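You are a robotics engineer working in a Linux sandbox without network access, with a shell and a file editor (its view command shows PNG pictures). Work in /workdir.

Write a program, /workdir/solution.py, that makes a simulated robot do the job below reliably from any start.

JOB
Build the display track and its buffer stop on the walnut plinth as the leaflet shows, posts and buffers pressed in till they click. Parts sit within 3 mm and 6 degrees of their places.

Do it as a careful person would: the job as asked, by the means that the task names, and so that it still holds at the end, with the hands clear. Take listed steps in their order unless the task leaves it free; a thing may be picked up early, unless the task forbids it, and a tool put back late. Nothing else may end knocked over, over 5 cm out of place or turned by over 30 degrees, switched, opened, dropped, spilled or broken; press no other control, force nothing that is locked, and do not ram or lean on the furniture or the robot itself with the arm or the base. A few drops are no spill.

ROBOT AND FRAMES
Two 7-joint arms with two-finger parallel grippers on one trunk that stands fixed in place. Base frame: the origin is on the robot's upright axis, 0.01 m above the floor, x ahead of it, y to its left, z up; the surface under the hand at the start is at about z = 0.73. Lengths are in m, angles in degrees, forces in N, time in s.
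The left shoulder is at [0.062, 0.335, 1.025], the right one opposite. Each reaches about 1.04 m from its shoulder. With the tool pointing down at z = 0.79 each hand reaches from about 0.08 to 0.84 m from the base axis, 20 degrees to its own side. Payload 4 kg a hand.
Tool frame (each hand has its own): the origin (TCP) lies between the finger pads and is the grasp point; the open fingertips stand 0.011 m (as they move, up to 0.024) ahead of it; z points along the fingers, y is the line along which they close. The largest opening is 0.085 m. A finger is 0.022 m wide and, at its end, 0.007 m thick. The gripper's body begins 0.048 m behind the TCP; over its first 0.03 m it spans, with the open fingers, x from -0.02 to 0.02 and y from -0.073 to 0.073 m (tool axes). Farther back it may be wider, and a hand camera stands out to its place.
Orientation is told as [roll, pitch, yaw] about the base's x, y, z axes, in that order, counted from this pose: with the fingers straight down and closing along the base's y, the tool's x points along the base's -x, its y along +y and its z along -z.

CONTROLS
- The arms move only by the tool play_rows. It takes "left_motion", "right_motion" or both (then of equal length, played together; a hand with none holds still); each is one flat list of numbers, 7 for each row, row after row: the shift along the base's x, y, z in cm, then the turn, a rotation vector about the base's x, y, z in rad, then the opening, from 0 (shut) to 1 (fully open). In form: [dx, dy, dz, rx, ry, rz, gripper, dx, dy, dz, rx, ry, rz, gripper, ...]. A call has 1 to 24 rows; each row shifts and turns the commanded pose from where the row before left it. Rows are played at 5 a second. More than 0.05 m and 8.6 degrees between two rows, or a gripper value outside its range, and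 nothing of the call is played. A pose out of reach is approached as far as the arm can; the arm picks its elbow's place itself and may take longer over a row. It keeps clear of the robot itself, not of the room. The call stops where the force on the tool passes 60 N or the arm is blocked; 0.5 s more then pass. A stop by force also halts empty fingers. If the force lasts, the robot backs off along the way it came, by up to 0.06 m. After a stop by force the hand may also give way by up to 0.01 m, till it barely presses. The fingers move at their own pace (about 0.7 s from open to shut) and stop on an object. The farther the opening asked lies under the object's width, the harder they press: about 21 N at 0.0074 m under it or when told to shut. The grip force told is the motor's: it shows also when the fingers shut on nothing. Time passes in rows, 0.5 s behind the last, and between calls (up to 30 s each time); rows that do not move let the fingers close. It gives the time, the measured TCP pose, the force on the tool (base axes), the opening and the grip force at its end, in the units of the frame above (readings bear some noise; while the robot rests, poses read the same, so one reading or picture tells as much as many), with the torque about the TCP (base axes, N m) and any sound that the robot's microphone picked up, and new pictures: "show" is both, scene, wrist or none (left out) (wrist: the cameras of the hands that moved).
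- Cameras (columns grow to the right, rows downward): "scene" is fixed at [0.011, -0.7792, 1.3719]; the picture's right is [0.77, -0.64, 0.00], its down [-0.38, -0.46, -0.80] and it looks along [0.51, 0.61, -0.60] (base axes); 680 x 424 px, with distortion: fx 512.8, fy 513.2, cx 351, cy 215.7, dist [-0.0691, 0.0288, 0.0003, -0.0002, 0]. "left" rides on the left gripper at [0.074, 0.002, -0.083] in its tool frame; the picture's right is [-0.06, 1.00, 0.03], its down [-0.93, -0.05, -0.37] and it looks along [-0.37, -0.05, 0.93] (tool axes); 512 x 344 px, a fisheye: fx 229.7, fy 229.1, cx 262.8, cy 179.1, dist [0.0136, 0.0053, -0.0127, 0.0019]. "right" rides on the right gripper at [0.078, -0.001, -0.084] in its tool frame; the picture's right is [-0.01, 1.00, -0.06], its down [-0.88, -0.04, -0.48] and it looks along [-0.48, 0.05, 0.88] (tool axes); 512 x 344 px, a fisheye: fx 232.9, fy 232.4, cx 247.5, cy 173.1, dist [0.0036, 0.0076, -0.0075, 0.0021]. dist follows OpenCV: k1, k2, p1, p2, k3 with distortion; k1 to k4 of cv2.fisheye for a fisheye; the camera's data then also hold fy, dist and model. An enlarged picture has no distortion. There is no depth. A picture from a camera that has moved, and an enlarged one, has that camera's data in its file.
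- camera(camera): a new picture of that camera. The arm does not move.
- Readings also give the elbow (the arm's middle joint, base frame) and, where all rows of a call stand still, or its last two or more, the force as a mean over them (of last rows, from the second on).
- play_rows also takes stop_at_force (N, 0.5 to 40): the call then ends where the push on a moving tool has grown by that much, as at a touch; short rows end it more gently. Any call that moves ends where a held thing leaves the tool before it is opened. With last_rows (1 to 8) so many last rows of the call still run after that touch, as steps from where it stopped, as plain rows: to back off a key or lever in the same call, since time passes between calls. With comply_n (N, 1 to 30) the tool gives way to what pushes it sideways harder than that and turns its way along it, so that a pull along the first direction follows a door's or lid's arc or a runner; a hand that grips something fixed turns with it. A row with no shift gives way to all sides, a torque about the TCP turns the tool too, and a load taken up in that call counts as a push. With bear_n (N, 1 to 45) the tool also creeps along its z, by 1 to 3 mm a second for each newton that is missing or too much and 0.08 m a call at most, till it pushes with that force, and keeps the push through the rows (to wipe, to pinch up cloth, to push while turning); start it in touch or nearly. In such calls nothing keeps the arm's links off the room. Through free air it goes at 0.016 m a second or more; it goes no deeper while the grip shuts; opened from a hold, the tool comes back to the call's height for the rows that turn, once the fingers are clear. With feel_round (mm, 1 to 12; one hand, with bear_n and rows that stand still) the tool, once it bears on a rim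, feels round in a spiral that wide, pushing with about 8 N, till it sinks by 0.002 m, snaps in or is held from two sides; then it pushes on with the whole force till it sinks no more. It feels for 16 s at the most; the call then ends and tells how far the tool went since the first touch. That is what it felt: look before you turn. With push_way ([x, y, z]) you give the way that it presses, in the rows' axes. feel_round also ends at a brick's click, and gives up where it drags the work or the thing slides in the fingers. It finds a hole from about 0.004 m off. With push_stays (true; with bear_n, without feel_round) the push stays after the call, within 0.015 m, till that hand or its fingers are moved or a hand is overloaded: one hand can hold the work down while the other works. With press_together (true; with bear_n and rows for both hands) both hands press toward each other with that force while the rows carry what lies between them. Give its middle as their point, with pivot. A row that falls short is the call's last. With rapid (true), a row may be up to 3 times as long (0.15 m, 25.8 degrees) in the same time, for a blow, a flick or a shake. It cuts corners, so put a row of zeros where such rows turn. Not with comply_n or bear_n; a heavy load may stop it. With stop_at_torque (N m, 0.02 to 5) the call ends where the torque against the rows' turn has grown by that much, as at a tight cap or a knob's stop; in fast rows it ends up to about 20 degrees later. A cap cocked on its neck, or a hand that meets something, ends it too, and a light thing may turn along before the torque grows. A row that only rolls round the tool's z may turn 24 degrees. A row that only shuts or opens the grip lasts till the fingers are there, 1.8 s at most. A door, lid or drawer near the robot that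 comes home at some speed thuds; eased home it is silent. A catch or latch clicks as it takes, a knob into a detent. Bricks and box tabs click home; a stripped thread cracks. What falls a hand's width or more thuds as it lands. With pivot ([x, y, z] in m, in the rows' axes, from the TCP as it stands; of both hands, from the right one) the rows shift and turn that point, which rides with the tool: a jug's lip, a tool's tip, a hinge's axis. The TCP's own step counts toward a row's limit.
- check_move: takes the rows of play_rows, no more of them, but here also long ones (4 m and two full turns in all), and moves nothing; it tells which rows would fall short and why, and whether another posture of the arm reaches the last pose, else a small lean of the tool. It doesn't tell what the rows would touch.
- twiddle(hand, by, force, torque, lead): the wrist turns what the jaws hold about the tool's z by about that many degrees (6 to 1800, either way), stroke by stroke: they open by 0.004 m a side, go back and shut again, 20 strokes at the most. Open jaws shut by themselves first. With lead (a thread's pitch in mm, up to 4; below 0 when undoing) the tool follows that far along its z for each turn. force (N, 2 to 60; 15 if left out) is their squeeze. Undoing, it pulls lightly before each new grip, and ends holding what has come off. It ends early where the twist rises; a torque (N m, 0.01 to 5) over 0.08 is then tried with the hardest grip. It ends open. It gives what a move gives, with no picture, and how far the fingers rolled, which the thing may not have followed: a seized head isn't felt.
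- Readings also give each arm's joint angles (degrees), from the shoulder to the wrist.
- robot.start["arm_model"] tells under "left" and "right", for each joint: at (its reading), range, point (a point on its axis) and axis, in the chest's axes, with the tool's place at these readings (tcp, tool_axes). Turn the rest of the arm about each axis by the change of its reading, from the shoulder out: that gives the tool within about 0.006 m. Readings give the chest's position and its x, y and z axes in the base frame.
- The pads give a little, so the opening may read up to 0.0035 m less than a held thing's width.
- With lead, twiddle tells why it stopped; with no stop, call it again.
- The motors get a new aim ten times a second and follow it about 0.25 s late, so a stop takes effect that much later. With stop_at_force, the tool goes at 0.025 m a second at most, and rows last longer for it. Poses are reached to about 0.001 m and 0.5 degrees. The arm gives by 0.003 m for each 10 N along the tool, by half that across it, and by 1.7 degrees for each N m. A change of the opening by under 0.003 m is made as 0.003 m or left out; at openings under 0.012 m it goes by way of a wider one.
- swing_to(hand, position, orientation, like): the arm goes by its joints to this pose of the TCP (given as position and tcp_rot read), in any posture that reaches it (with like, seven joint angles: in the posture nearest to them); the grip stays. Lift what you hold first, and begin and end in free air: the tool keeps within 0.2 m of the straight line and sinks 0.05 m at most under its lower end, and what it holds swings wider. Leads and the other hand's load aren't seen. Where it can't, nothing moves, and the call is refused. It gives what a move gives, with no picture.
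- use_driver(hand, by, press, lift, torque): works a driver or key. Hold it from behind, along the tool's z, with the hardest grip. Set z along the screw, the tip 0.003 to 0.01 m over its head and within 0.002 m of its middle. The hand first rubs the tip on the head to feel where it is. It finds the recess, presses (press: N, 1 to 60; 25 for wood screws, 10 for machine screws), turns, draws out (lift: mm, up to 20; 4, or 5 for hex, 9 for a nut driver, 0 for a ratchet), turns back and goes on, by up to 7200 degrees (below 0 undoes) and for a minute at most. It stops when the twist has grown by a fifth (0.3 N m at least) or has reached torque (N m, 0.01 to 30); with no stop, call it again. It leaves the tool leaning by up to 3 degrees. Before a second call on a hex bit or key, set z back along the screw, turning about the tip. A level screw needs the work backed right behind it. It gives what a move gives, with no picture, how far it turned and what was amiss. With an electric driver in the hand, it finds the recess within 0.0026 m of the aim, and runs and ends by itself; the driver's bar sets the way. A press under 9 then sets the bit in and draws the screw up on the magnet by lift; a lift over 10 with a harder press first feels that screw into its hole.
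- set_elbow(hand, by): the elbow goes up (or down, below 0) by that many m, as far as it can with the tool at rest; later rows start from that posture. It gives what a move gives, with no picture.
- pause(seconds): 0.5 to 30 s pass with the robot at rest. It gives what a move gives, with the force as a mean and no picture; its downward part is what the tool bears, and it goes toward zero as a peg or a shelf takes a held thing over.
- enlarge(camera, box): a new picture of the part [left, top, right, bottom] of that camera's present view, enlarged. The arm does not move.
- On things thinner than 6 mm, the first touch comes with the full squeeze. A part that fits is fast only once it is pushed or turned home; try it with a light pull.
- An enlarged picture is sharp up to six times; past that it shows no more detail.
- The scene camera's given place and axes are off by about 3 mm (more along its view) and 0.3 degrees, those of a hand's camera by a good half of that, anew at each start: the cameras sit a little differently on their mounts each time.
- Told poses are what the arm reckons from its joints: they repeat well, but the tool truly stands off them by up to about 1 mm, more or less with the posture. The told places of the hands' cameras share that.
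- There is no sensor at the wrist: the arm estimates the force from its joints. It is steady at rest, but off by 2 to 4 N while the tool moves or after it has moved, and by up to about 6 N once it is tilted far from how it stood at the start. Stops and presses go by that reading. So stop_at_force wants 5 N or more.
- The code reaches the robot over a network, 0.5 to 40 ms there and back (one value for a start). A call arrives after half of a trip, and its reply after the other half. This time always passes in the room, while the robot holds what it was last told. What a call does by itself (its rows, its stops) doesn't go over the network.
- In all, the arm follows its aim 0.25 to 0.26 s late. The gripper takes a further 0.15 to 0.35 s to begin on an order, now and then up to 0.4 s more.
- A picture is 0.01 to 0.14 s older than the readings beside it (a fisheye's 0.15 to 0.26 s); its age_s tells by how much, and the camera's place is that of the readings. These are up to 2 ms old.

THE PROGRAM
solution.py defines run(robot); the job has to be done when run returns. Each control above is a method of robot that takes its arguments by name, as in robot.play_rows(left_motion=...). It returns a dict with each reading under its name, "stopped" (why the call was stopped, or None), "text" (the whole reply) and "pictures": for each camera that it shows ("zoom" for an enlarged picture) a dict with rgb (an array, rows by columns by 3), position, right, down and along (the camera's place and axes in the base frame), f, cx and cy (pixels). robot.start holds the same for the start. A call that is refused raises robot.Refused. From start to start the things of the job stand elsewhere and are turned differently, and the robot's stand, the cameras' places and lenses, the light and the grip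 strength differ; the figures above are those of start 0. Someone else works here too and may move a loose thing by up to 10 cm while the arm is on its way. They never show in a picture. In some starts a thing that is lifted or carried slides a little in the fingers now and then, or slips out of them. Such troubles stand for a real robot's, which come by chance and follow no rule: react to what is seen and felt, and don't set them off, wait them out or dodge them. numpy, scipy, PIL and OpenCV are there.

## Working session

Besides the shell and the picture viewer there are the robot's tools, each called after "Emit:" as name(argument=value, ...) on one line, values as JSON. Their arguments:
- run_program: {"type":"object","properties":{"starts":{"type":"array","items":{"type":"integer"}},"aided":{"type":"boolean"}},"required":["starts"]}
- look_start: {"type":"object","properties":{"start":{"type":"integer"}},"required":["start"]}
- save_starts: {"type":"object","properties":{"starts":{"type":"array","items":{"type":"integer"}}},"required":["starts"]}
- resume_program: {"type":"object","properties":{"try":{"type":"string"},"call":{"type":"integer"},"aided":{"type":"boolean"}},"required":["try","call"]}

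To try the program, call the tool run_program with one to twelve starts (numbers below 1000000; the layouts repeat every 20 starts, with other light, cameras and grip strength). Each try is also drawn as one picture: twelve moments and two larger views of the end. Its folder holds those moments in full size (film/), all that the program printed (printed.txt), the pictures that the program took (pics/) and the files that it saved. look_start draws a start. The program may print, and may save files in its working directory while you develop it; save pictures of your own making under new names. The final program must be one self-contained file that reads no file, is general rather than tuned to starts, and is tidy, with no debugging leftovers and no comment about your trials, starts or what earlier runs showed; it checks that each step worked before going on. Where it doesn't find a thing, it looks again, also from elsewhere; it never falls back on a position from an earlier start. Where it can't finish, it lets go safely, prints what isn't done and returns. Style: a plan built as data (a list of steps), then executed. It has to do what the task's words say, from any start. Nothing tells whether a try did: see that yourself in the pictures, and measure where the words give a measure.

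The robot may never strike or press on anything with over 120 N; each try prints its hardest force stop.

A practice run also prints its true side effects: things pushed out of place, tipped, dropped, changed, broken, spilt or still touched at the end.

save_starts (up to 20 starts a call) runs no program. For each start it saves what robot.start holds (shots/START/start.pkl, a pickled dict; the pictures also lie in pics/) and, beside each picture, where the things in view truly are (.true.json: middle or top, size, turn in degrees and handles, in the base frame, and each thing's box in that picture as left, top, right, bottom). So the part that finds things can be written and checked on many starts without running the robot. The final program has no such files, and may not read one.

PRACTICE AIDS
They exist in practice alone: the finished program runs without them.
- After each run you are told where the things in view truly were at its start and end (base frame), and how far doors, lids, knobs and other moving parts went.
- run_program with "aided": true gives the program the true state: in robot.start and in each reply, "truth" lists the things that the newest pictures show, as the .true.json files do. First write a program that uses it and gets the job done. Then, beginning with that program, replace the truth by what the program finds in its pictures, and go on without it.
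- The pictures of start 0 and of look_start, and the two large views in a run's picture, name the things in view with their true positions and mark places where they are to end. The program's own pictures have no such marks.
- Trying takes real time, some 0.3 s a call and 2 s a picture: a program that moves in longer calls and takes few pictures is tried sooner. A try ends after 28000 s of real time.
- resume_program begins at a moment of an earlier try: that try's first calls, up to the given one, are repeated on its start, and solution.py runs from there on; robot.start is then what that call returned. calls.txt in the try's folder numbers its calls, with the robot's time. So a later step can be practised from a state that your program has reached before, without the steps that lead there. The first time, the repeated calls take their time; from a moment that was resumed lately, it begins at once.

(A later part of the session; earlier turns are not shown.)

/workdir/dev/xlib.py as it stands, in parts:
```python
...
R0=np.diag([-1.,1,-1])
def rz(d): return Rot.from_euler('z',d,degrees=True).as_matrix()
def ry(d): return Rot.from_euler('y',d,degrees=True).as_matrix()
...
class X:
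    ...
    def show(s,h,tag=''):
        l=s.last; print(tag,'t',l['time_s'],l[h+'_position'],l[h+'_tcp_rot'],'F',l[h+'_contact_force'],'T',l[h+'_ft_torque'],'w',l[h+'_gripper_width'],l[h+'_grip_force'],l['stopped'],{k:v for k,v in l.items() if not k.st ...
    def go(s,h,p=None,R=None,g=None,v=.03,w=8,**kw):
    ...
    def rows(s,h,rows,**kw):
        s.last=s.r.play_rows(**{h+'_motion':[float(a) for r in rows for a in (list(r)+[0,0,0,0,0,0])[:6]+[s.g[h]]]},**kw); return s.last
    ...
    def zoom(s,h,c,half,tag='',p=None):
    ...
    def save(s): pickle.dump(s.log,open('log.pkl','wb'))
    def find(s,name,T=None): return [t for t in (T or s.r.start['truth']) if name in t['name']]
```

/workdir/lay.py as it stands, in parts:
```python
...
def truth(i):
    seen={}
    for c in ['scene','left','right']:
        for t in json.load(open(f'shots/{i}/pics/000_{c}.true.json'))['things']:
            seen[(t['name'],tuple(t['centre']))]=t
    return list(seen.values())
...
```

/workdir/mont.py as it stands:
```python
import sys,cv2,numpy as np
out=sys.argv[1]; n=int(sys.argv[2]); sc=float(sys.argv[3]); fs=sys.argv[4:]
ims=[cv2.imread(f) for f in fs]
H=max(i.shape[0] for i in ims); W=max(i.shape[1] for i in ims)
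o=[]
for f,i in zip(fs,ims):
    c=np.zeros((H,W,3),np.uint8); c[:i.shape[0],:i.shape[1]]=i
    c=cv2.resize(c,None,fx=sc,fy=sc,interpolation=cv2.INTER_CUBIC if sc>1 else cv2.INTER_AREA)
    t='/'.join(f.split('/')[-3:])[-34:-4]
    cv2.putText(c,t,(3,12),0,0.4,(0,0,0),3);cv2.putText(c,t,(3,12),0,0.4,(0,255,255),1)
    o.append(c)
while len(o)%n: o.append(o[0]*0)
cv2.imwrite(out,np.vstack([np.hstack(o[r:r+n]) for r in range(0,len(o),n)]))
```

View /tmp/m.png

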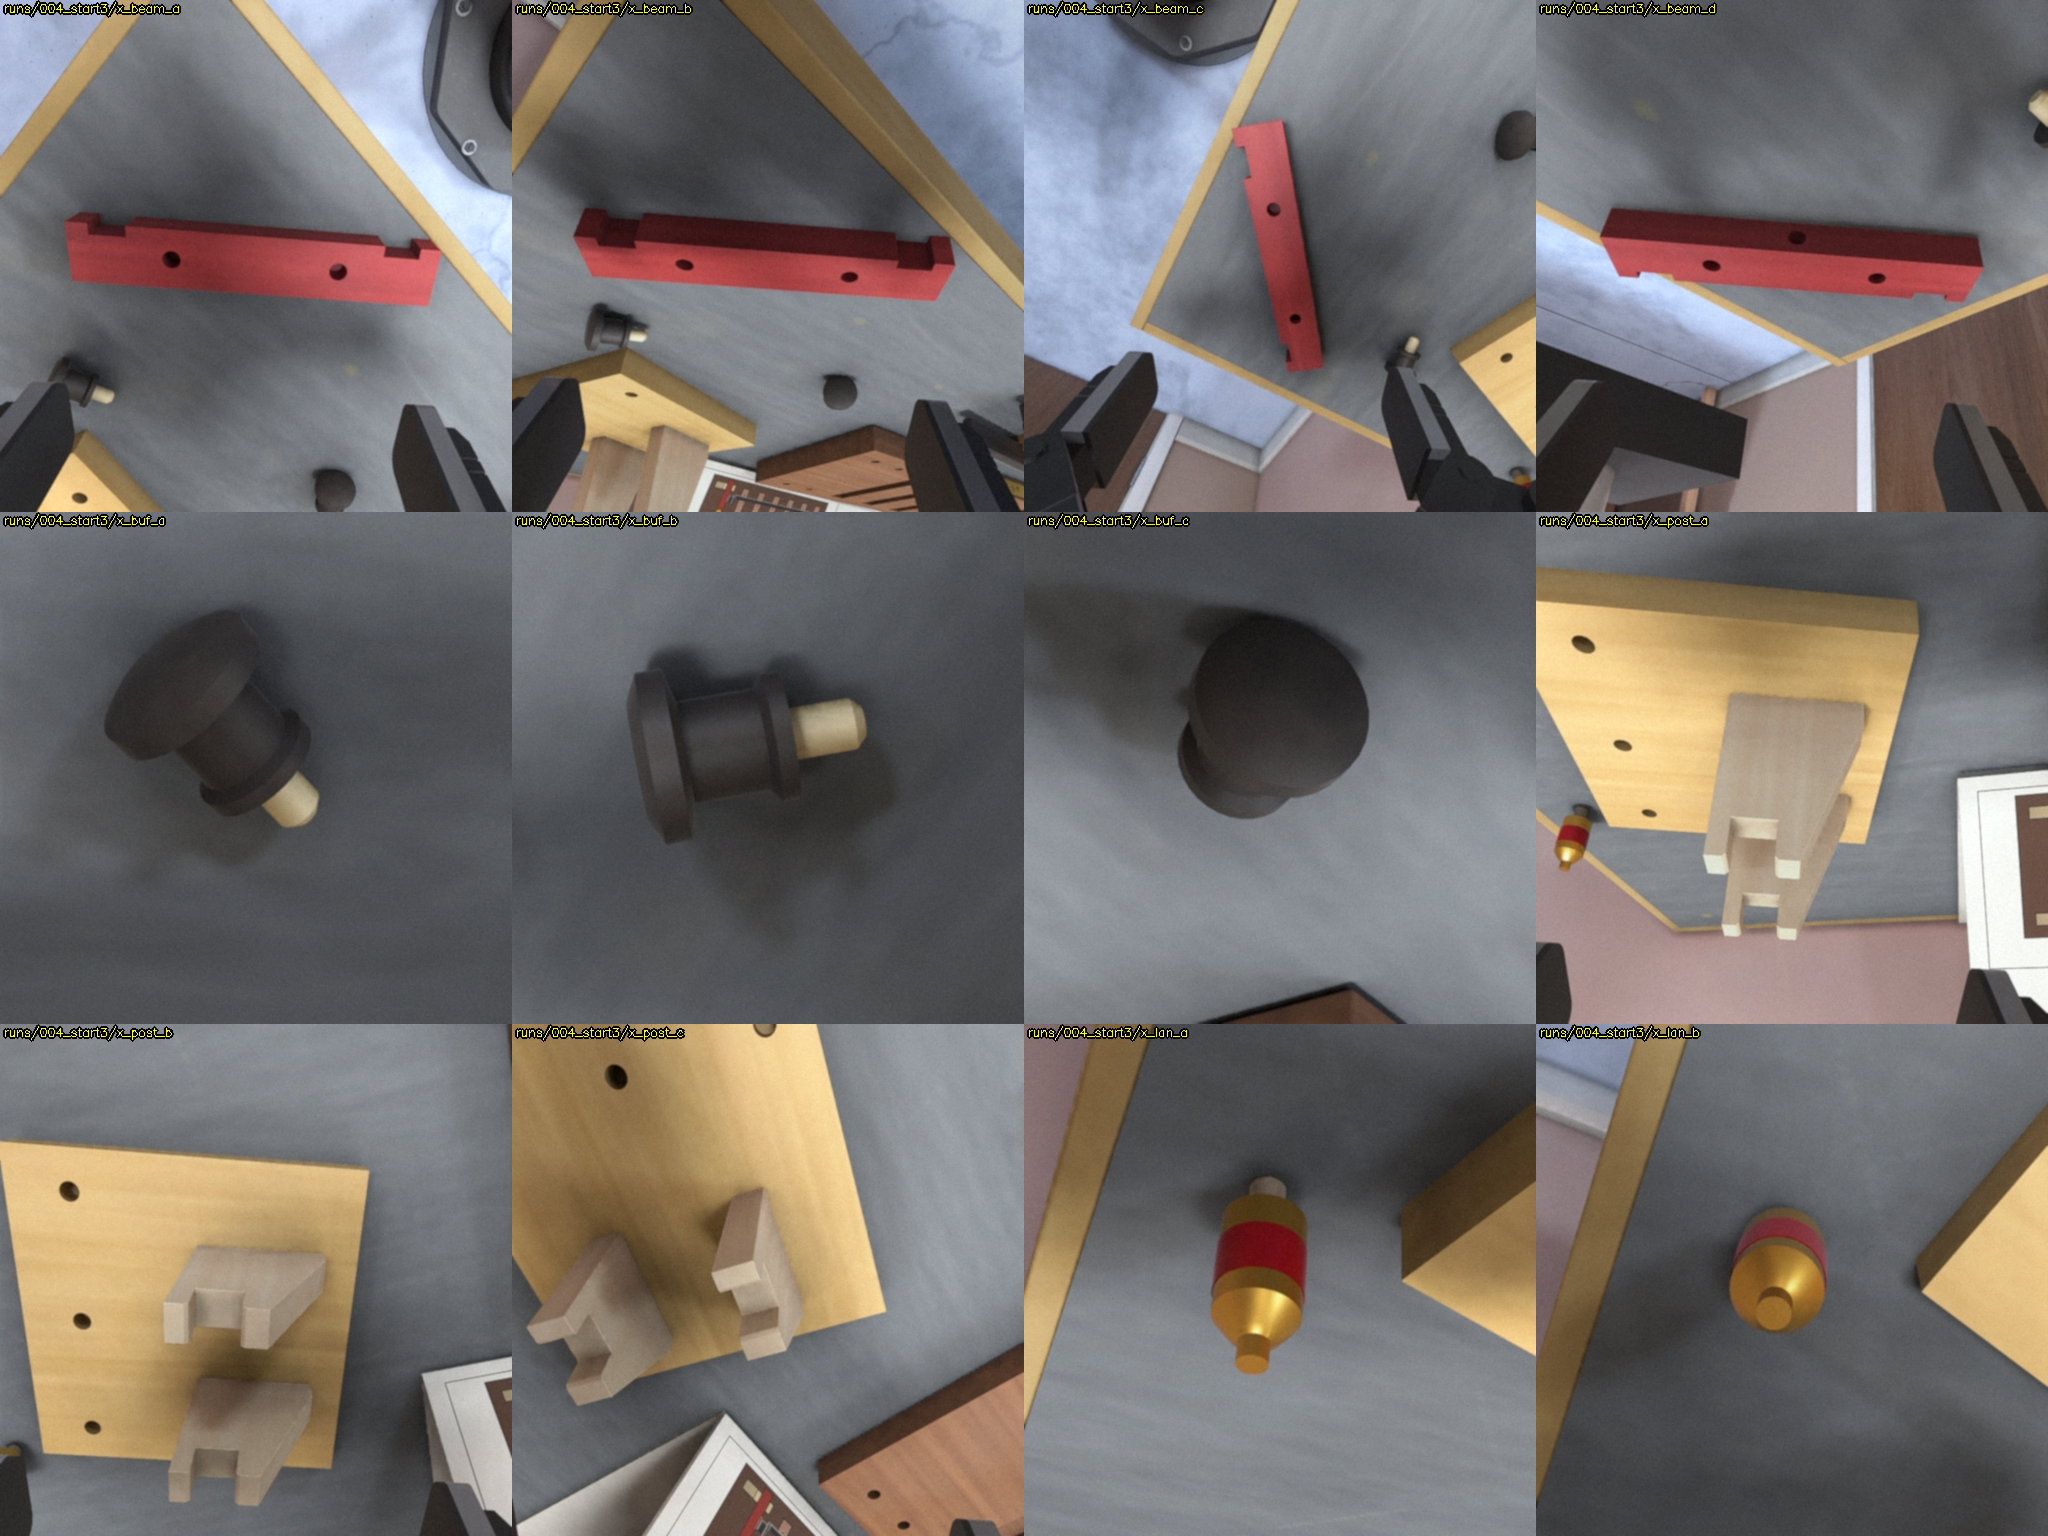

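View /tmp/m2.png

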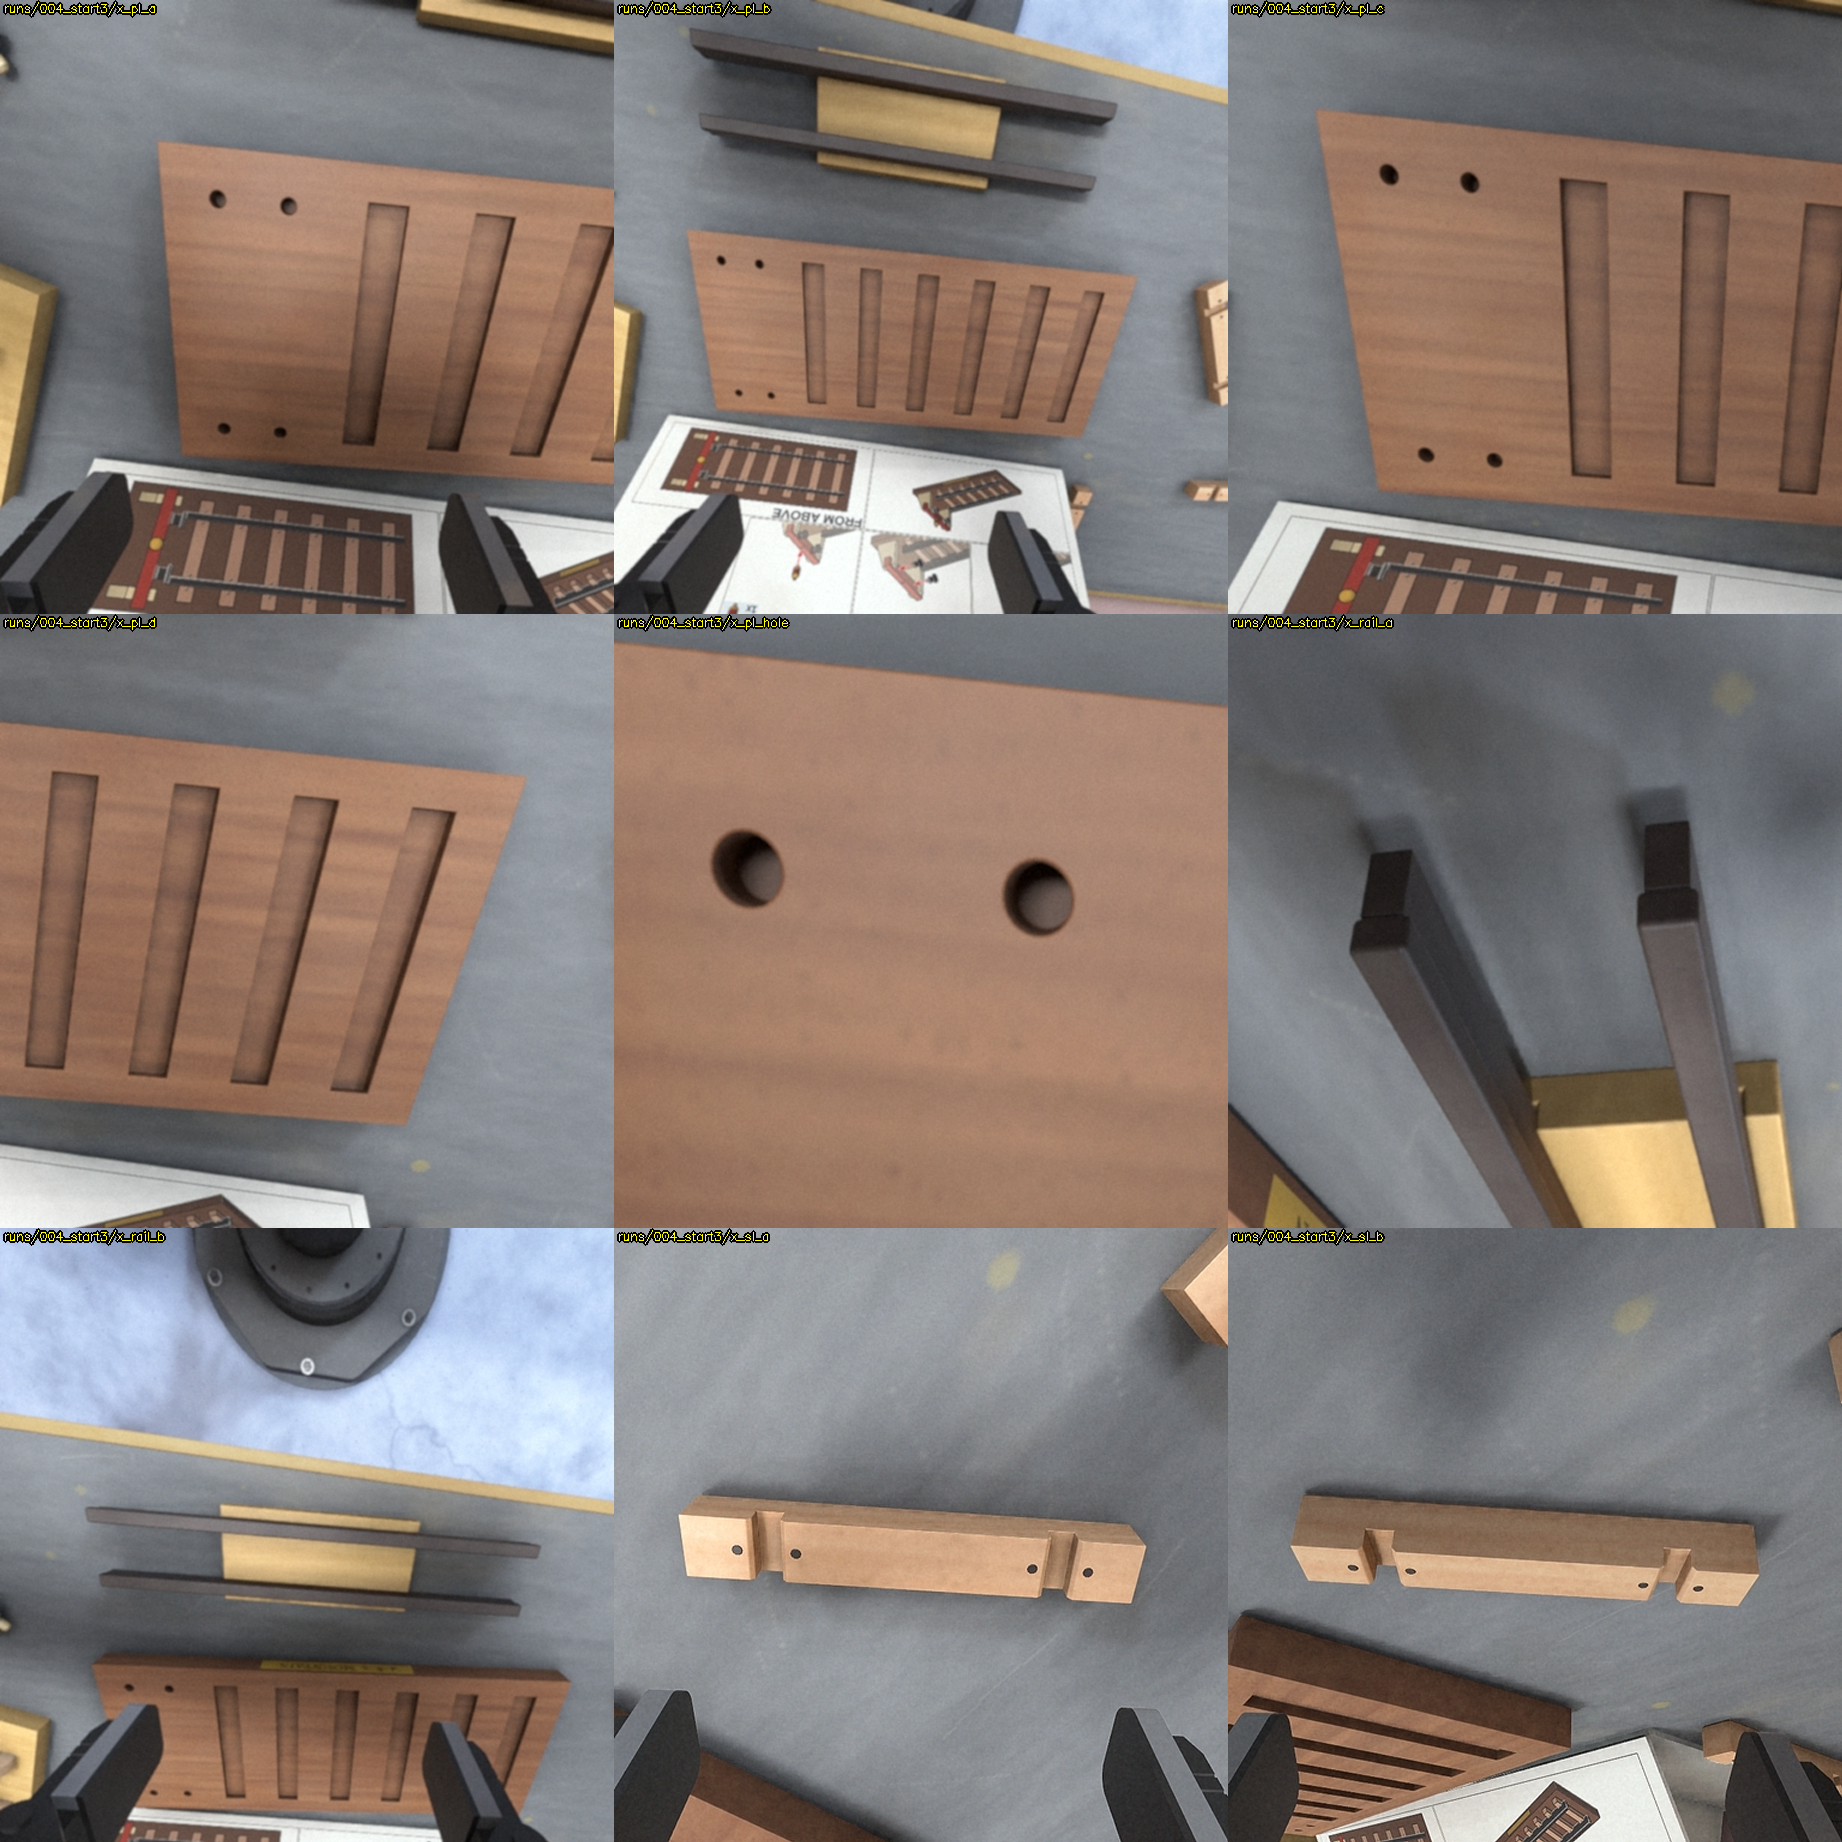

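```bash
cd /workdir; python3 mont.py /tmp/m.png 5 0.8 shots/{0,1,2,4,5,6,7,8,9,10}/pics/000_right.png shots/{10,11,12,13,14,15,16,17,18,19}/pics/000_left.png; grep -v "^$" runs/004_start3/calls.txt | head -12
```

```text
1 1.2 s play_rows
2 3.0 s play_rows
3 4.1 s play_rows
4 4.1 s camera
5 4.1 s enlarge
6 5.4 s play_rows
7 6.8 s play_rows
8 8.3 s play_rows
9 8.3 s camera
10 8.3 s enlarge
11 9.8 s play_rows
12 13.2 s play_rows
```

View /tmp/m.png

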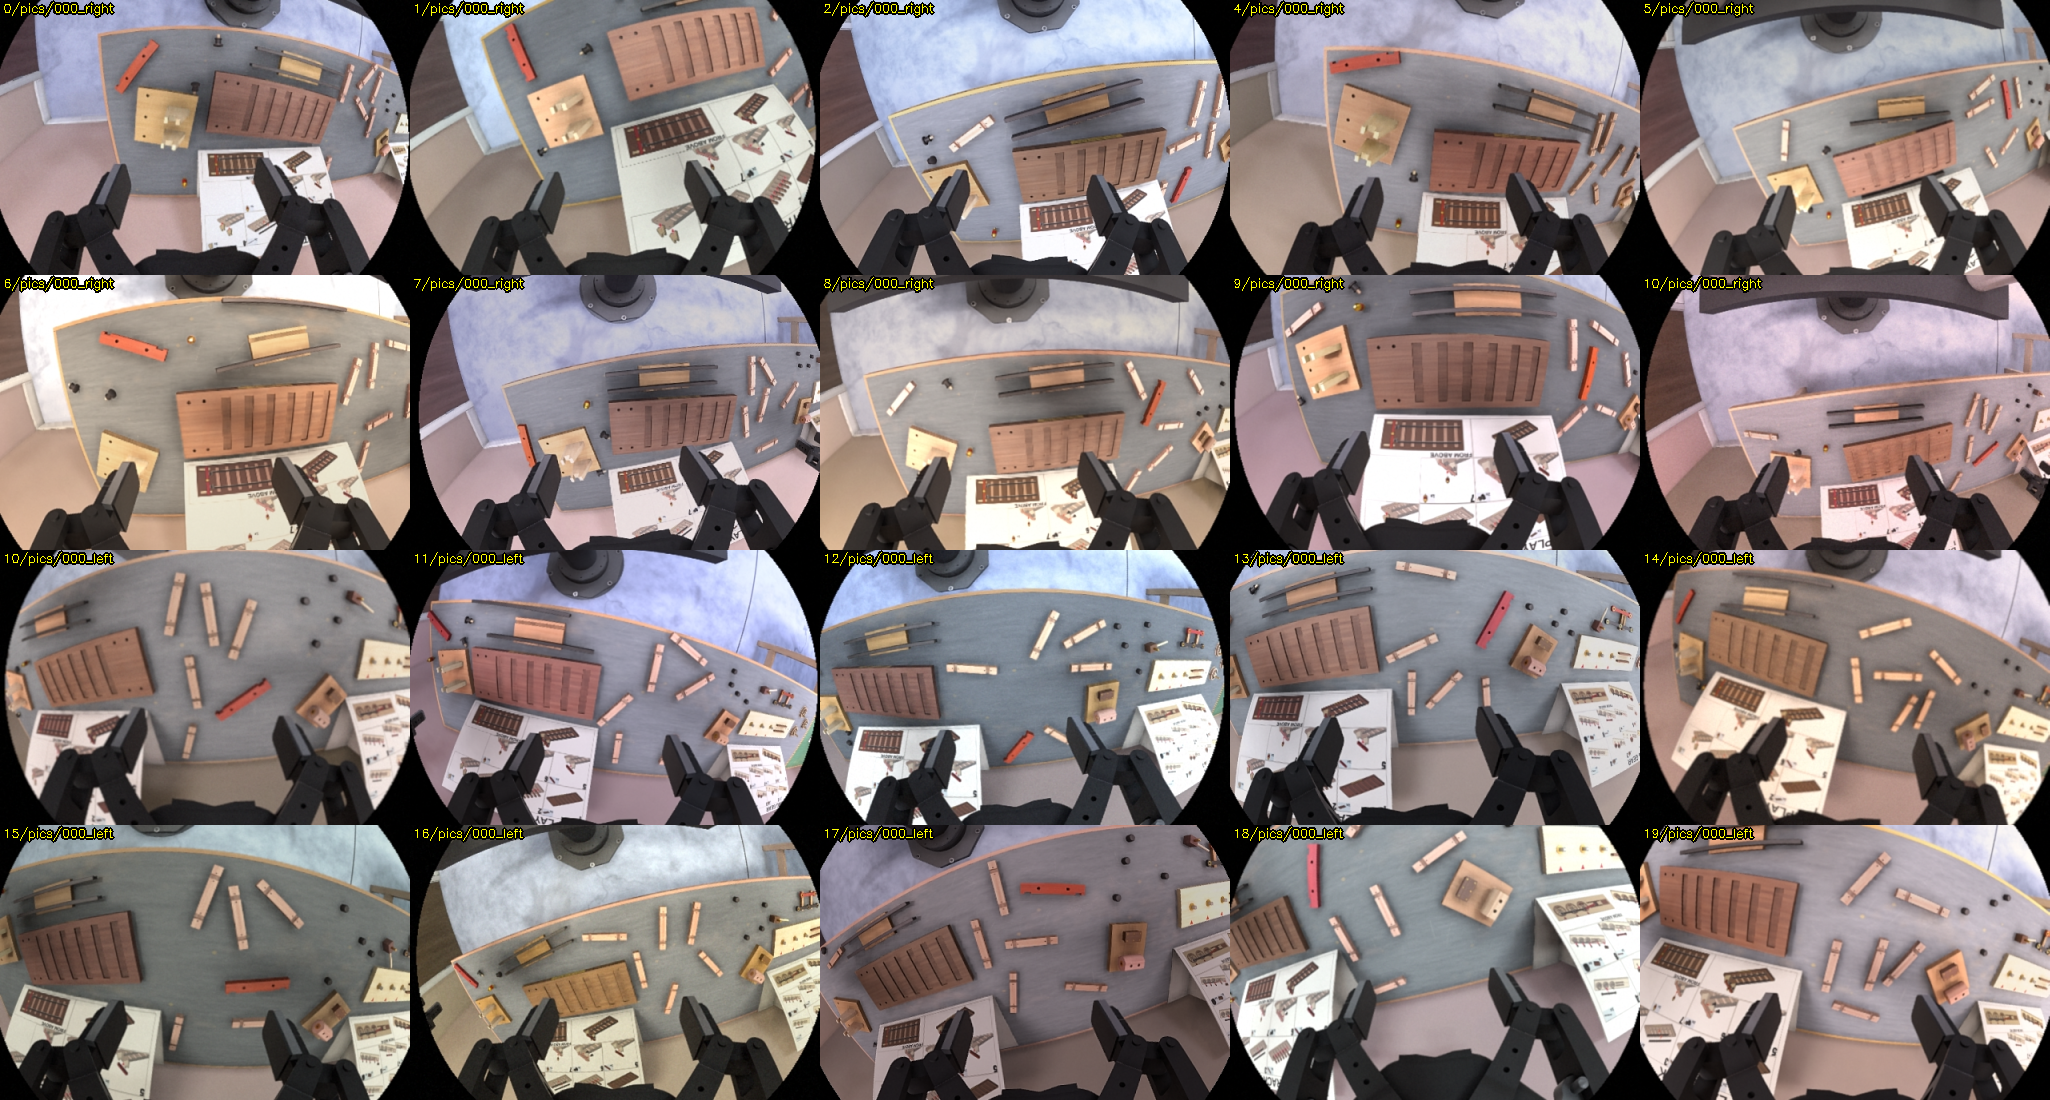

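```bash
cd /workdir
cat > dev/e2.py <<'E'
def run(robot):
    x=X(robot); h='right'
    x.go(h,[.45,-.1,.9]); x.show(h,'go')
    for i in range(3): x.rows(h,[[0]]); x.show(h,'zero')
    for i in range(6): x.rows(h,[[.02]]); x.show(h,'+.2x')
    for i in range(6): x.rows(h,[[-.02]]); x.show(h,'-.2x')
    for i in range(3):
        x.rows(h,[[2,2,0]]*3); x.show(h,'+60'); x.rows(h,[[-2,-2,0]]*3); x.show(h,'-60')
    for i in range(4): x.rows(h,[[0,0,0,0,0,.002]]); x.show(h,'+.11deg')
    print(x.last['text'])
    r=robot.check_move(right_motion=[10,0,0,0,0,0,1, 60,0,0,0,0,0,1]); print(r)
    r=robot.check_move(right_motion=[0,0,0,0,0,-1.5,1, 0,0,0,0,0,-1.5,1,0,0,0,0,0,-1.5,1]); print(r['text'])
    r=robot.check_move(right_motion=[0,0,0,0,0,.5,1]*9); print(r['text'])
    b=np.array(x.find('plinth')[0]['centre'])+[0,0,.01]; u=rz(-83)[:,0]
    def view(c,yaw,tilt,d,half,tag,h,off=.02):
        c=np.array(c); R=rz(yaw)@ry(-tilt)@R0
        p=c-R@np.array([off,0,d])
        x.go(h,p,R); x.rows(h,[[0]]); x.show(h,tag); print('   q',x.last[h+'_joint angles'])
        return x.zoom(h,c,half,tag)
    for h in ('right','left'):
        c=b+u*.11
        for i,(yaw,tilt,d,off) in enumerate([(7,0,.07,.03),(7,0,.16,.03),(-50,0,.08,.03),(-95,0,.08,.03),(7,-20,.1,.02),(60,0,.08,.03),(97,0,.08,.03),(7,25,.08,.02)]):
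            view(c,yaw,tilt,d,.085,f'cal_{h}{i}',h,off)
        view(b,7,0,.1,.1,f'cal_{h}8',h,.03); view(b-u*.1,7,0,.1,.1,f'cal_{h}9',h,.03)
        if h=='right': x.go(h,[.4,-.35,1.0],R0)
    # look at right gripper with left camera
    x.go('left',[.40,.22,1.02],rz(-90)@ry(-62)@R0); x.show('left')
    x.go('right',[.40,-.1,.93],R0)
    for g,yaw in ((.085,0),(.085,90),(.04,90),(.016,90),(0,90)):
        x.go('right',None,rz(yaw)@R0,g=g); x.rows('right',[[0]]*4); x.show('right')
        p=x.zoom('left',[.4,-.1,1.05],.17,f'grip_{yaw}_{int(g*1000)}')
        if g in(.04,.016): x.zoom('left',[.4,-.1,.96],.07,f'gripz_{yaw}_{int(g*1000)}',p)
    x.go('left',[.40,.35,1.02],R0)
    h='right'
    for g in (0,.016,.04,.085):
        x.go(h,[.43,-.13,.775],R0,g=g); x.rows(h,[[0]]*3); x.rows(h,[[0,0,-.15]]*24,stop_at_force=6); x.show(h,f'touch{g}')
    print(x.last['text'])
    x.go(h,[.43,-.13,.9])
    x.save()
E
cat dev/xlib.py dev/e2.py > solution.py
```

```text
(no output)
```

Emit:
run_program(starts=[3], aided=true)

```text
start 3: the program ran to its end; ended at 132 s after 148 calls; force stops 0; side effects: none; picture: runs/005_start3/film.png
truly, at the start (base frame, m): walnut track plinth middle [0.582, 0.114, 0.744], turned -83.0 degrees; oak sleeper middle [0.532, 0.519, 0.742], turned 2.0 degrees; oak sleeper middle [0.621, 0.555, 0.742], turned -174.0 degrees; oak sleeper middle [0.662, 0.502, 0.742], turned 9.0 degrees; oak sleeper middle [0.75, 0.331, 0.742], turned -86.0 degrees; oak sleeper middle [0.527, 0.382, 0.742], turned -50.0 degrees; oak sleeper middle [0.417, 0.497, 0.742], turned -9.0 degrees; black rail middle [0.419, 0.079, 0.749], turned -85.0 degrees; black rail middle [0.457, 0.082, 0.749], turned -85.0 degrees; red stop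 beam middle [0.454, -0.252, 0.741], turned -46.0 degrees; brass stop lantern middle [0.705, -0.296, 0.752], turned -145.0 degrees; buffer stop post middle [0.631, -0.16, 0.779], turned 76.0 degrees; buffer stop post middle [0.686, -0.173, 0.779], turned 76.0 degrees; black buffer middle [0.549, -0.26, 0.742], turned 152.0 degrees; black buffer middle [0.512, -0.135, 0.742], turned 88.0 degrees; buffer parts holder middle [0.652, -0.194, 0.742], turned -104.0 degrees
truly, at the end (base frame, m): walnut track plinth middle [0.582, 0.114, 0.744], turned -83.0 degrees; oak sleeper middle [0.532, 0.519, 0.742], turned 2.0 degrees; oak sleeper middle [0.621, 0.555, 0.742], turned -174.0 degrees; oak sleeper middle [0.662, 0.502, 0.742], turned 9.0 degrees; oak sleeper middle [0.75, 0.331, 0.742], turned -86.0 degrees; oak sleeper middle [0.527, 0.382, 0.742], turned -50.0 degrees; oak sleeper middle [0.417, 0.497, 0.742], turned -9.0 degrees; black rail middle [0.419, 0.079, 0.749], turned -85.0 degrees; black rail middle [0.457, 0.082, 0.749], turned -85.0 degrees; red stop beam middle [0.454, -0.252, 0.741], turned -46.0 degrees; brass stop lantern middle [0.705, -0.296, 0.752], turned -145.0 degrees; buffer stop post middle [0.631, -0.16, 0.779], turned 76.0 degrees; buffer stop post middle [0.686, -0.173, 0.779], turned 76.0 degrees; black buffer middle [0.549, -0.26, 0.742], turned 152.0 degrees; black buffer middle [0.512, -0.135, 0.742], turned 88.0 degrees; grooved rail holder middle [0.438, 0.081, 0.74], turned -85.0 degrees
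n the row's line, as far along as the tool got {'stopped in row 14 (right hand)': "the force on the tool changed by as much as was asked; the commanded pose now lies on the row's line, as far along as the tool got"}
touch0.016 t 116.9 [0.43, -0.1303, 0.7583] [-0.1, 0.0, 0.0] F [-1.0, -0.7, 1.9] T [0.12, -0.11, -0.05] w 0.0161 0.1 stopped in row 14 (right hand): the force on the tool changed by as much as was asked; the commanded pose now lies on the row's line, as far along as the tool got {'stopped in row 14 (right hand)': "the force on the tool changed by as much as was asked; the commanded pose now lies on the row's line, as far along as the tool got"}
touch0.04 t 122.6 [0.4299, -0.1294, 0.7567] [0.4, -0.1, 0.0] F [-2.7, -0.5, 0.9] T [-0.09, -0.38, -0.06] w 0.04 0.0 stopped in row 14 (right hand): the force on the tool changed by as much as was asked; the commanded pose now lies on the row's line, as far along as the tool got {'stopped in row 14 (right hand)': "the force on the tool changed by as much as was asked; the commanded pose now lies on the row's line, as far along as the tool got"}
touch0.085 t 130.1 [0.4303, -0.13, 0.7447] [0.0, -0.1, 0.0] F [-1.0, 1.2, 0.3] T [-0.22, -0.2, -0.06] w 0.0853 0.2 stopped in row 23 (right hand): the force on the tool changed by as much as was asked; the commanded pose now lies on the row's line, as far along as the tool got {'stopped in row 23 (right hand)': "the force on the tool changed by as much as was asked; the commanded pose now lies on the row's line, as far along as the tool got"}
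time_s: 130.1
left_position: [0.4006, 0.3501, 1.0193]
left_tcp_rot: [0.0, 0.4, 0.0]
left_contact_force: [-1.3, -0.8, -0.3]
left_ft_torque: [0.3, -0.02, 0.16]
left_gripper_width: 0.0853
left_grip_force: 0.1
left_joint angles: [60.0, 38.1, 105.2, 106.1, -36.4, 86.7, -128.3]
left_elbow: [0.2041, 0.1079, 1.352]
right_position: [0.4303, -0.13, 0.7447]
right_tcp_rot: [0.0, -0.1, 0.0]
right_contact_force: [-1.0, 1.2, 0.3]
right_ft_torque: [-0.22, -0.2, -0.06]
right_gripper_width: 0.0853
right_grip_force: 0.2
right_joint angles: [-11.9, 70.3, -71.7, 110.3, 76.6, 66.8, 87.6]
right_elbow: [0.444, -0.4211, 1.172]
right joints allow a turn about the tool's z of: [360.0, -90.0]
chest position: [-0.0001, -0.0, 1.0248]
chest axes: [[1.0, 0.0, 0.0], [0.0, 1.0, 0.0], [0.0, 0.0, 1.0]]
stopped in row 23 (right hand): the force on the tool changed by as much as was asked; the commanded pose now lies on the row's line, as far along as the tool got
```

```bash
cd /workdir; d=$(ls -d runs/* | tail -1); grep -v times $d/printed.txt | grep -v "^left_\|^chest" | sed 's/ T \[.*None {}//' | cut -c1-420 | head -95;  python3 mont.py /tmp/m.png 4 1 $d/x_grip*.png
```

```text
go t 1.6 [0.4494, -0.0998, 0.8998] [0.0, -0.1, 0.0] F [-0.5, 1.4, -1.2]
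zero t 2.3 [0.4498, -0.0997, 0.9002] [0.1, -0.1, 0.0] F [-0.2, 1.5, -1.2]
zero t 3.0 [0.4498, -0.0997, 0.9001] [0.1, -0.1, 0.0] F [-0.3, 1.6, -1.2]
zero t 3.7 [0.4498, -0.0997, 0.9002] [0.1, -0.1, 0.0] F [-0.2, 1.6, -1.2]
+.2x t 4.4 [0.4498, -0.0997, 0.9002] [0.1, -0.1, 0.0] F [-0.2, 1.5, -1.2]
+.2x t 5.1 [0.4498, -0.0997, 0.9002] [0.1, -0.1, 0.0] F [-0.2, 1.4, -1.2]
+.2x t 5.8 [0.4507, -0.1004, 0.9003] [0.1, -0.1, 0.0] F [0.4, 1.0, -0.9]
+.2x t 6.6 [0.4506, -0.1003, 0.9002] [0.1, -0.1, 0.0] F [0.3, 1.0, -0.9]
+.2x t 7.3 [0.4507, -0.1003, 0.9003] [0.1, -0.1, 0.0] F [0.2, 1.0, -0.9]
+.2x t 8.0 [0.4507, -0.1003, 0.9003] [0.1, -0.1, 0.0] F [0.3, 1.0, -0.9]
-.2x t 8.7 [0.4507, -0.1003, 0.9003] [0.1, -0.1, 0.0] F [0.3, 0.9, -0.8]
-.2x t 9.4 [0.4507, -0.1003, 0.9003] [0.1, -0.1, 0.0] F [0.3, 1.0, -0.8]
-.2x t 10.1 [0.4507, -0.1003, 0.9003] [0.1, -0.1, 0.0] F [0.4, 1.0, -0.9]
-.2x t 10.8 [0.4507, -0.1003, 0.9003] [0.0, -0.1, 0.0] F [0.3, 0.9, -0.8]
-.2x t 11.6 [0.4496, -0.0998, 0.9002] [0.1, -0.1, 0.0] F [0.2, 0.3, -0.6]
-.2x t 12.3 [0.4497, -0.1, 0.9002] [0.1, -0.1, 0.0] F [0.3, 0.2, -0.6]
+60 t 13.4 [0.5103, -0.0398, 0.8994] [-0.1, 0.1, 0.0] F [-0.9, 1.5, -1.7]
-60 t 14.5 [0.4498, -0.0999, 0.9003] [0.1, -0.2, 0.0] F [-0.7, 1.8, -0.6]
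+60 t 15.6 [0.5104, -0.0402, 0.8994] [0.0, 0.1, 0.0] F [0.0, 1.2, -1.5]
-60 t 16.7 [0.4497, -0.1005, 0.9001] [0.2, -0.3, 0.0] F [0.1, 1.0, 0.9]
+60 t 18.0 [0.5101, -0.0398, 0.8999] [0.0, 0.0, 0.1] F [-1.1, 0.1, 0.4]
-60 t 19.3 [0.4499, -0.1003, 0.9004] [0.1, -0.2, 0.0] F [1.0, 1.2, -0.3]
+.11deg t 20.0 [0.45, -0.0999, 0.9] [0.0, -0.1, 0.0] F [0.8, 1.3, -0.3]
+.11deg t 20.7 [0.45, -0.0999, 0.8999] [0.1, -0.1, 0.0] F [0.7, 1.3, -0.4]
+.11deg t 21.4 [0.45, -0.0999, 0.9] [0.1, -0.1, 0.0] F [0.8, 1.4, -0.3]
+.11deg t 22.1 [0.4501, -0.1, 0.9] [0.1, -0.1, 0.5] F [1.4, 1.9, 0.0]
time_s: 22.1
right_position: [0.4501, -0.1, 0.9]
right_tcp_rot: [0.1, -0.1, 0.5]
right_contact_force: [1.4, 1.9, 0.0]
right_ft_torque: [-0.34, 0.15, 0.02]
right_gripper_width: 0.0853
right_grip_force: 0.0
right_joint angles: [8.3, 32.6, -33.4, 97.2, 20.8, 56.4, 131.3]
right_elbow: [0.2819, -0.304, 1.381]
right joints allow a turn about the tool's z of: [360.0, -80.0]
{'stopped': None, 'text': 'right hand would fall short: row 2 (row 2: joint 4 at its end (1 is at the shoulder); short by 0.414 m and 0.0 degrees; no clear posture reaches the last pose from here)', 'right hand would fall short': 'row 2 (row 2: joint 4 at its end (1 is at the shoulder); short by 0.414 m and 0.0 degrees; no clear posture reaches the last pose from here)', 'truth': [{'name': 'walnut track plinth', 'cen
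every row is in reach
right hand would fall short: row 4, 5, 6, 7, 8, 9 (row 4: joint 6, 7 at its end (1 is at the shoulder); short by 0.002 m and 23.0 degrees; another posture of the arm reaches the last pose)
cal_right0 t 25.0 [0.6249, 0.0088, 0.8234] [-0.2, -0.1, 7.0] F [-0.6, 1.6, 0.1]
   q [20.8, 62.7, -29.6, 49.3, 27.5, 73.4, 143.1]
cal_right1 t 27.2 [0.6254, 0.0083, 0.9145] [0.2, 0.2, 6.9] F [0.0, -0.1, -0.5]
   q [21.7, 58.6, -30.7, 40.5, 25.7, 85.4, 145.8]
cal_right2 t 30.1 [0.6149, -0.0178, 0.8338] [0.0, 0.0, -50.0] F [-0.5, 0.0, -0.5]
   q [21.4, 57.1, -19.4, 56.5, 17.4, 68.9, 91.3]
cal_right3 t 32.5 [0.5929, -0.0254, 0.8339] [-0.1, 0.1, -95.0] F [-0.2, -0.3, 1.6]
   q [25.1, 52.7, -9.8, 64.0, 8.5, 63.9, 50.2]
cal_right4 t 36.0 [0.6313, 0.0008, 0.8389] [-3.4, 14.9, -21.3] F [0.1, -0.4, 0.9]
   q [25.5, 80.4, -24.9, 3.1, 15.6, 109.2, 130.2]
cal_right5 t 40.1 [0.6117, 0.0292, 0.8346] [0.2, 0.5, 57.1] F [0.7, -0.1, -0.9]
   q [14.3, 83.7, -99.3, 46.9, 91.5, 101.6, 175.5]
cal_right6 t 41.6 [0.6117, 0.0292, 0.8347] [0.2, 0.5, 57.1] F [0.8, -0.1, -1.0]
   q [14.3, 83.6, -99.3, 46.9, 91.5, 101.6, 175.5]
cal_right7 t 44.4 [0.5793, 0.0027, 0.8348] [0.3, -25.0, 7.1] F [0.6, -1.2, -0.2]
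   q [3.5, 65.8, -72.0, 92.1, 91.6, 70.2, 90.8]
cal_right8 t 47.0 [0.6116, 0.1172, 0.8537] [-0.3, 0.0, 7.0] F [-1.9, -0.3, 1.3]
   q [32.0, 77.5, -72.5, 18.6, 69.8, 96.6, 137.2]
cal_right9 t 48.8 [0.6082, 0.1413, 0.8538] [-0.3, -0.4, 7.0] F [-0.8, -2.0, -2.3]
   q [40.6, 79.8, -70.5, 2.1, 70.6, 99.4, 144.5]
cal_left0 t 58.7 [0.6045, 0.0459, 0.8474] [0.0, -0.1, 5.9] F [-0.8, -0.1, 0.1]
   q [55.8, 83.0, 105.8, 65.1, -90.1, 107.1, -175.5]
cal_left1 t 60.2 [0.6044, 0.0417, 0.854] [0.0, -0.3, 4.9] F [-0.8, 0.5, 0.6]
   q [55.3, 84.5, 110.2, 64.5, -93.8, 110.2, -175.4]
cal_left2 t 62.9 [0.6148, -0.0183, 0.8342] [-0.1, -0.2, -50.1] F [-1.8, 0.7, -0.4]
   q [55.6, 80.4, 96.9, 52.8, -86.7, 101.2, -131.8]
cal_left3 t 65.3 [0.5929, -0.0249, 0.834] [0.2, 0.1, -95.0] F [0.6, 0.1, -0.8]
   q [59.4, 80.5, 97.4, 57.9, -85.6, 101.1, -85.5]
cal_left4 t 68.6 [0.6271, -0.0014, 0.8377] [-4.5, 12.7, -31.7] F [-1.4, -0.1, 0.1]
   q [32.8, 79.6, 83.4, 8.2, -85.2, 112.4, -174.2]
cal_left5 t 70.3 [0.623, 0.0033, 0.8375] [-3.0, 11.5, -19.3] F [-0.6, -2.1, 0.3]
   q [40.3, 79.4, 89.3, 26.5, -86.5, 111.0, -174.9]
cal_left6 t 71.8 [0.6225, 0.0048, 0.8376] [-3.0, 11.5, -17.8] F [-0.1, 0.4, 0.7]
   q [40.6, 79.3, 89.3, 27.8, -86.3, 110.9, -175.4]
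cal_left7 t 76.0 [0.5798, 0.0028, 0.8347] [0.1, -25.3, 7.4] F [-0.2, -0.2, -1.1]
   q [79.9, 84.7, 101.8, 91.3, -86.5, 76.4, -174.8]
cal_left8 t 78.4 [0.6119, 0.1172, 0.8545] [0.0, -0.1, 6.9] F [-0.6, 0.3, 0.6]
   q [52.7, 75.2, 93.6, 71.3, -77.0, 97.9, -166.9]
cal_left9 t 80.5 [0.5992, 0.2176, 0.8541] [0.1, 0.3, 6.8] F [-0.6, -0.2, 1.0]
   q [47.4, 74.3, 94.6, 81.1, -74.9, 97.0, -151.6]
 t 84.0 [0.4002, 0.2201, 1.0214] [-0.4, -62.2, -89.6] F [-0.8, 0.8, -0.2]
 t 88.3 [0.3992, -0.0994, 0.9296] [0.2, 0.0, 0.1] F [-0.5, 1.0, 0.9]
 t 92.6 [0.3994, -0.0997, 0.93] [0.0, -0.3, 90.3] F [-1.1, 1.4, 0.5]
 t 95.2 [0.3994, -0.0995, 0.93] [0.2, 0.2, 89.8] F [-0.4, 0.0, -0.4]
 t 97.8 [0.3992, -0.0994, 0.9296] [-0.2, 0.0, 90.1] F [0.2, -0.2, 1.2]
 t 100.4 [0.3993, -0.0994, 0.9296] [-0.2, 0.0, 90.1] F [0.2, -0.3, 1.2]
touch0 t 111.2 [0.4306, -0.1294, 0.7578] [-0.1, 0.0, 0.0] F [0.9, 1.9, -0.2] T [-0.42, 0.07, 0.04] w 0.0 60.3 stopped in row 14 (right hand): the force on the tool changed by as much as was asked; the commanded pose now lies on the row's line, as far along as the tool got {'stopped in row 14 (right hand)': "the force on the tool changed by as much as was asked; the commanded pose now lies on the row's line, as far al
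touch0.016 t 116.9 [0.43, -0.1303, 0.7583] [-0.1, 0.0, 0.0] F [-1.0, -0.7, 1.9] T [0.12, -0.11, -0.05] w 0.0161 0.1 stopped in row 14 (right hand): the force on the tool changed by as much as was asked; the commanded pose now lies on the row's line, as far along as the tool got {'stopped in row 14 (right hand)': "the force on the tool changed by as much as was asked; the commanded pose now lies on the row's line, as 
touch0.04 t 122.6 [0.4299, -0.1294, 0.7567] [0.4, -0.1, 0.0] F [-2.7, -0.5, 0.9] T [-0.09, -0.38, -0.06] w 0.04 0.0 stopped in row 14 (right hand): the force on the tool changed by as much as was asked; the commanded pose now lies on the row's line, as far along as the tool got {'stopped in row 14 (right hand)': "the force on the tool changed by as much as was asked; the commanded pose now lies on the row's line, as 
touch0.085 t 130.1 [0.4303, -0.13, 0.7447] [0.0, -0.1, 0.0] F [-1.0, 1.2, 0.3] T [-0.22, -0.2, -0.06] w 0.0853 0.2 stopped in row 23 (right hand): the force on the tool changed by as much as was asked; the commanded pose now lies on the row's line, as far along as the tool got {'stopped in row 23 (right hand)': "the force on the tool changed by as much as was asked; the commanded pose now lies on the row's line, as f
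time_s: 130.1
right_position: [0.4303, -0.13, 0.7447]
right_tcp_rot: [0.0, -0.1, 0.0]
right_contact_force: [-1.0, 1.2, 0.3]
right_ft_torque: [-0.22, -0.2, -0.06]
right_gripper_width: 0.0853
```

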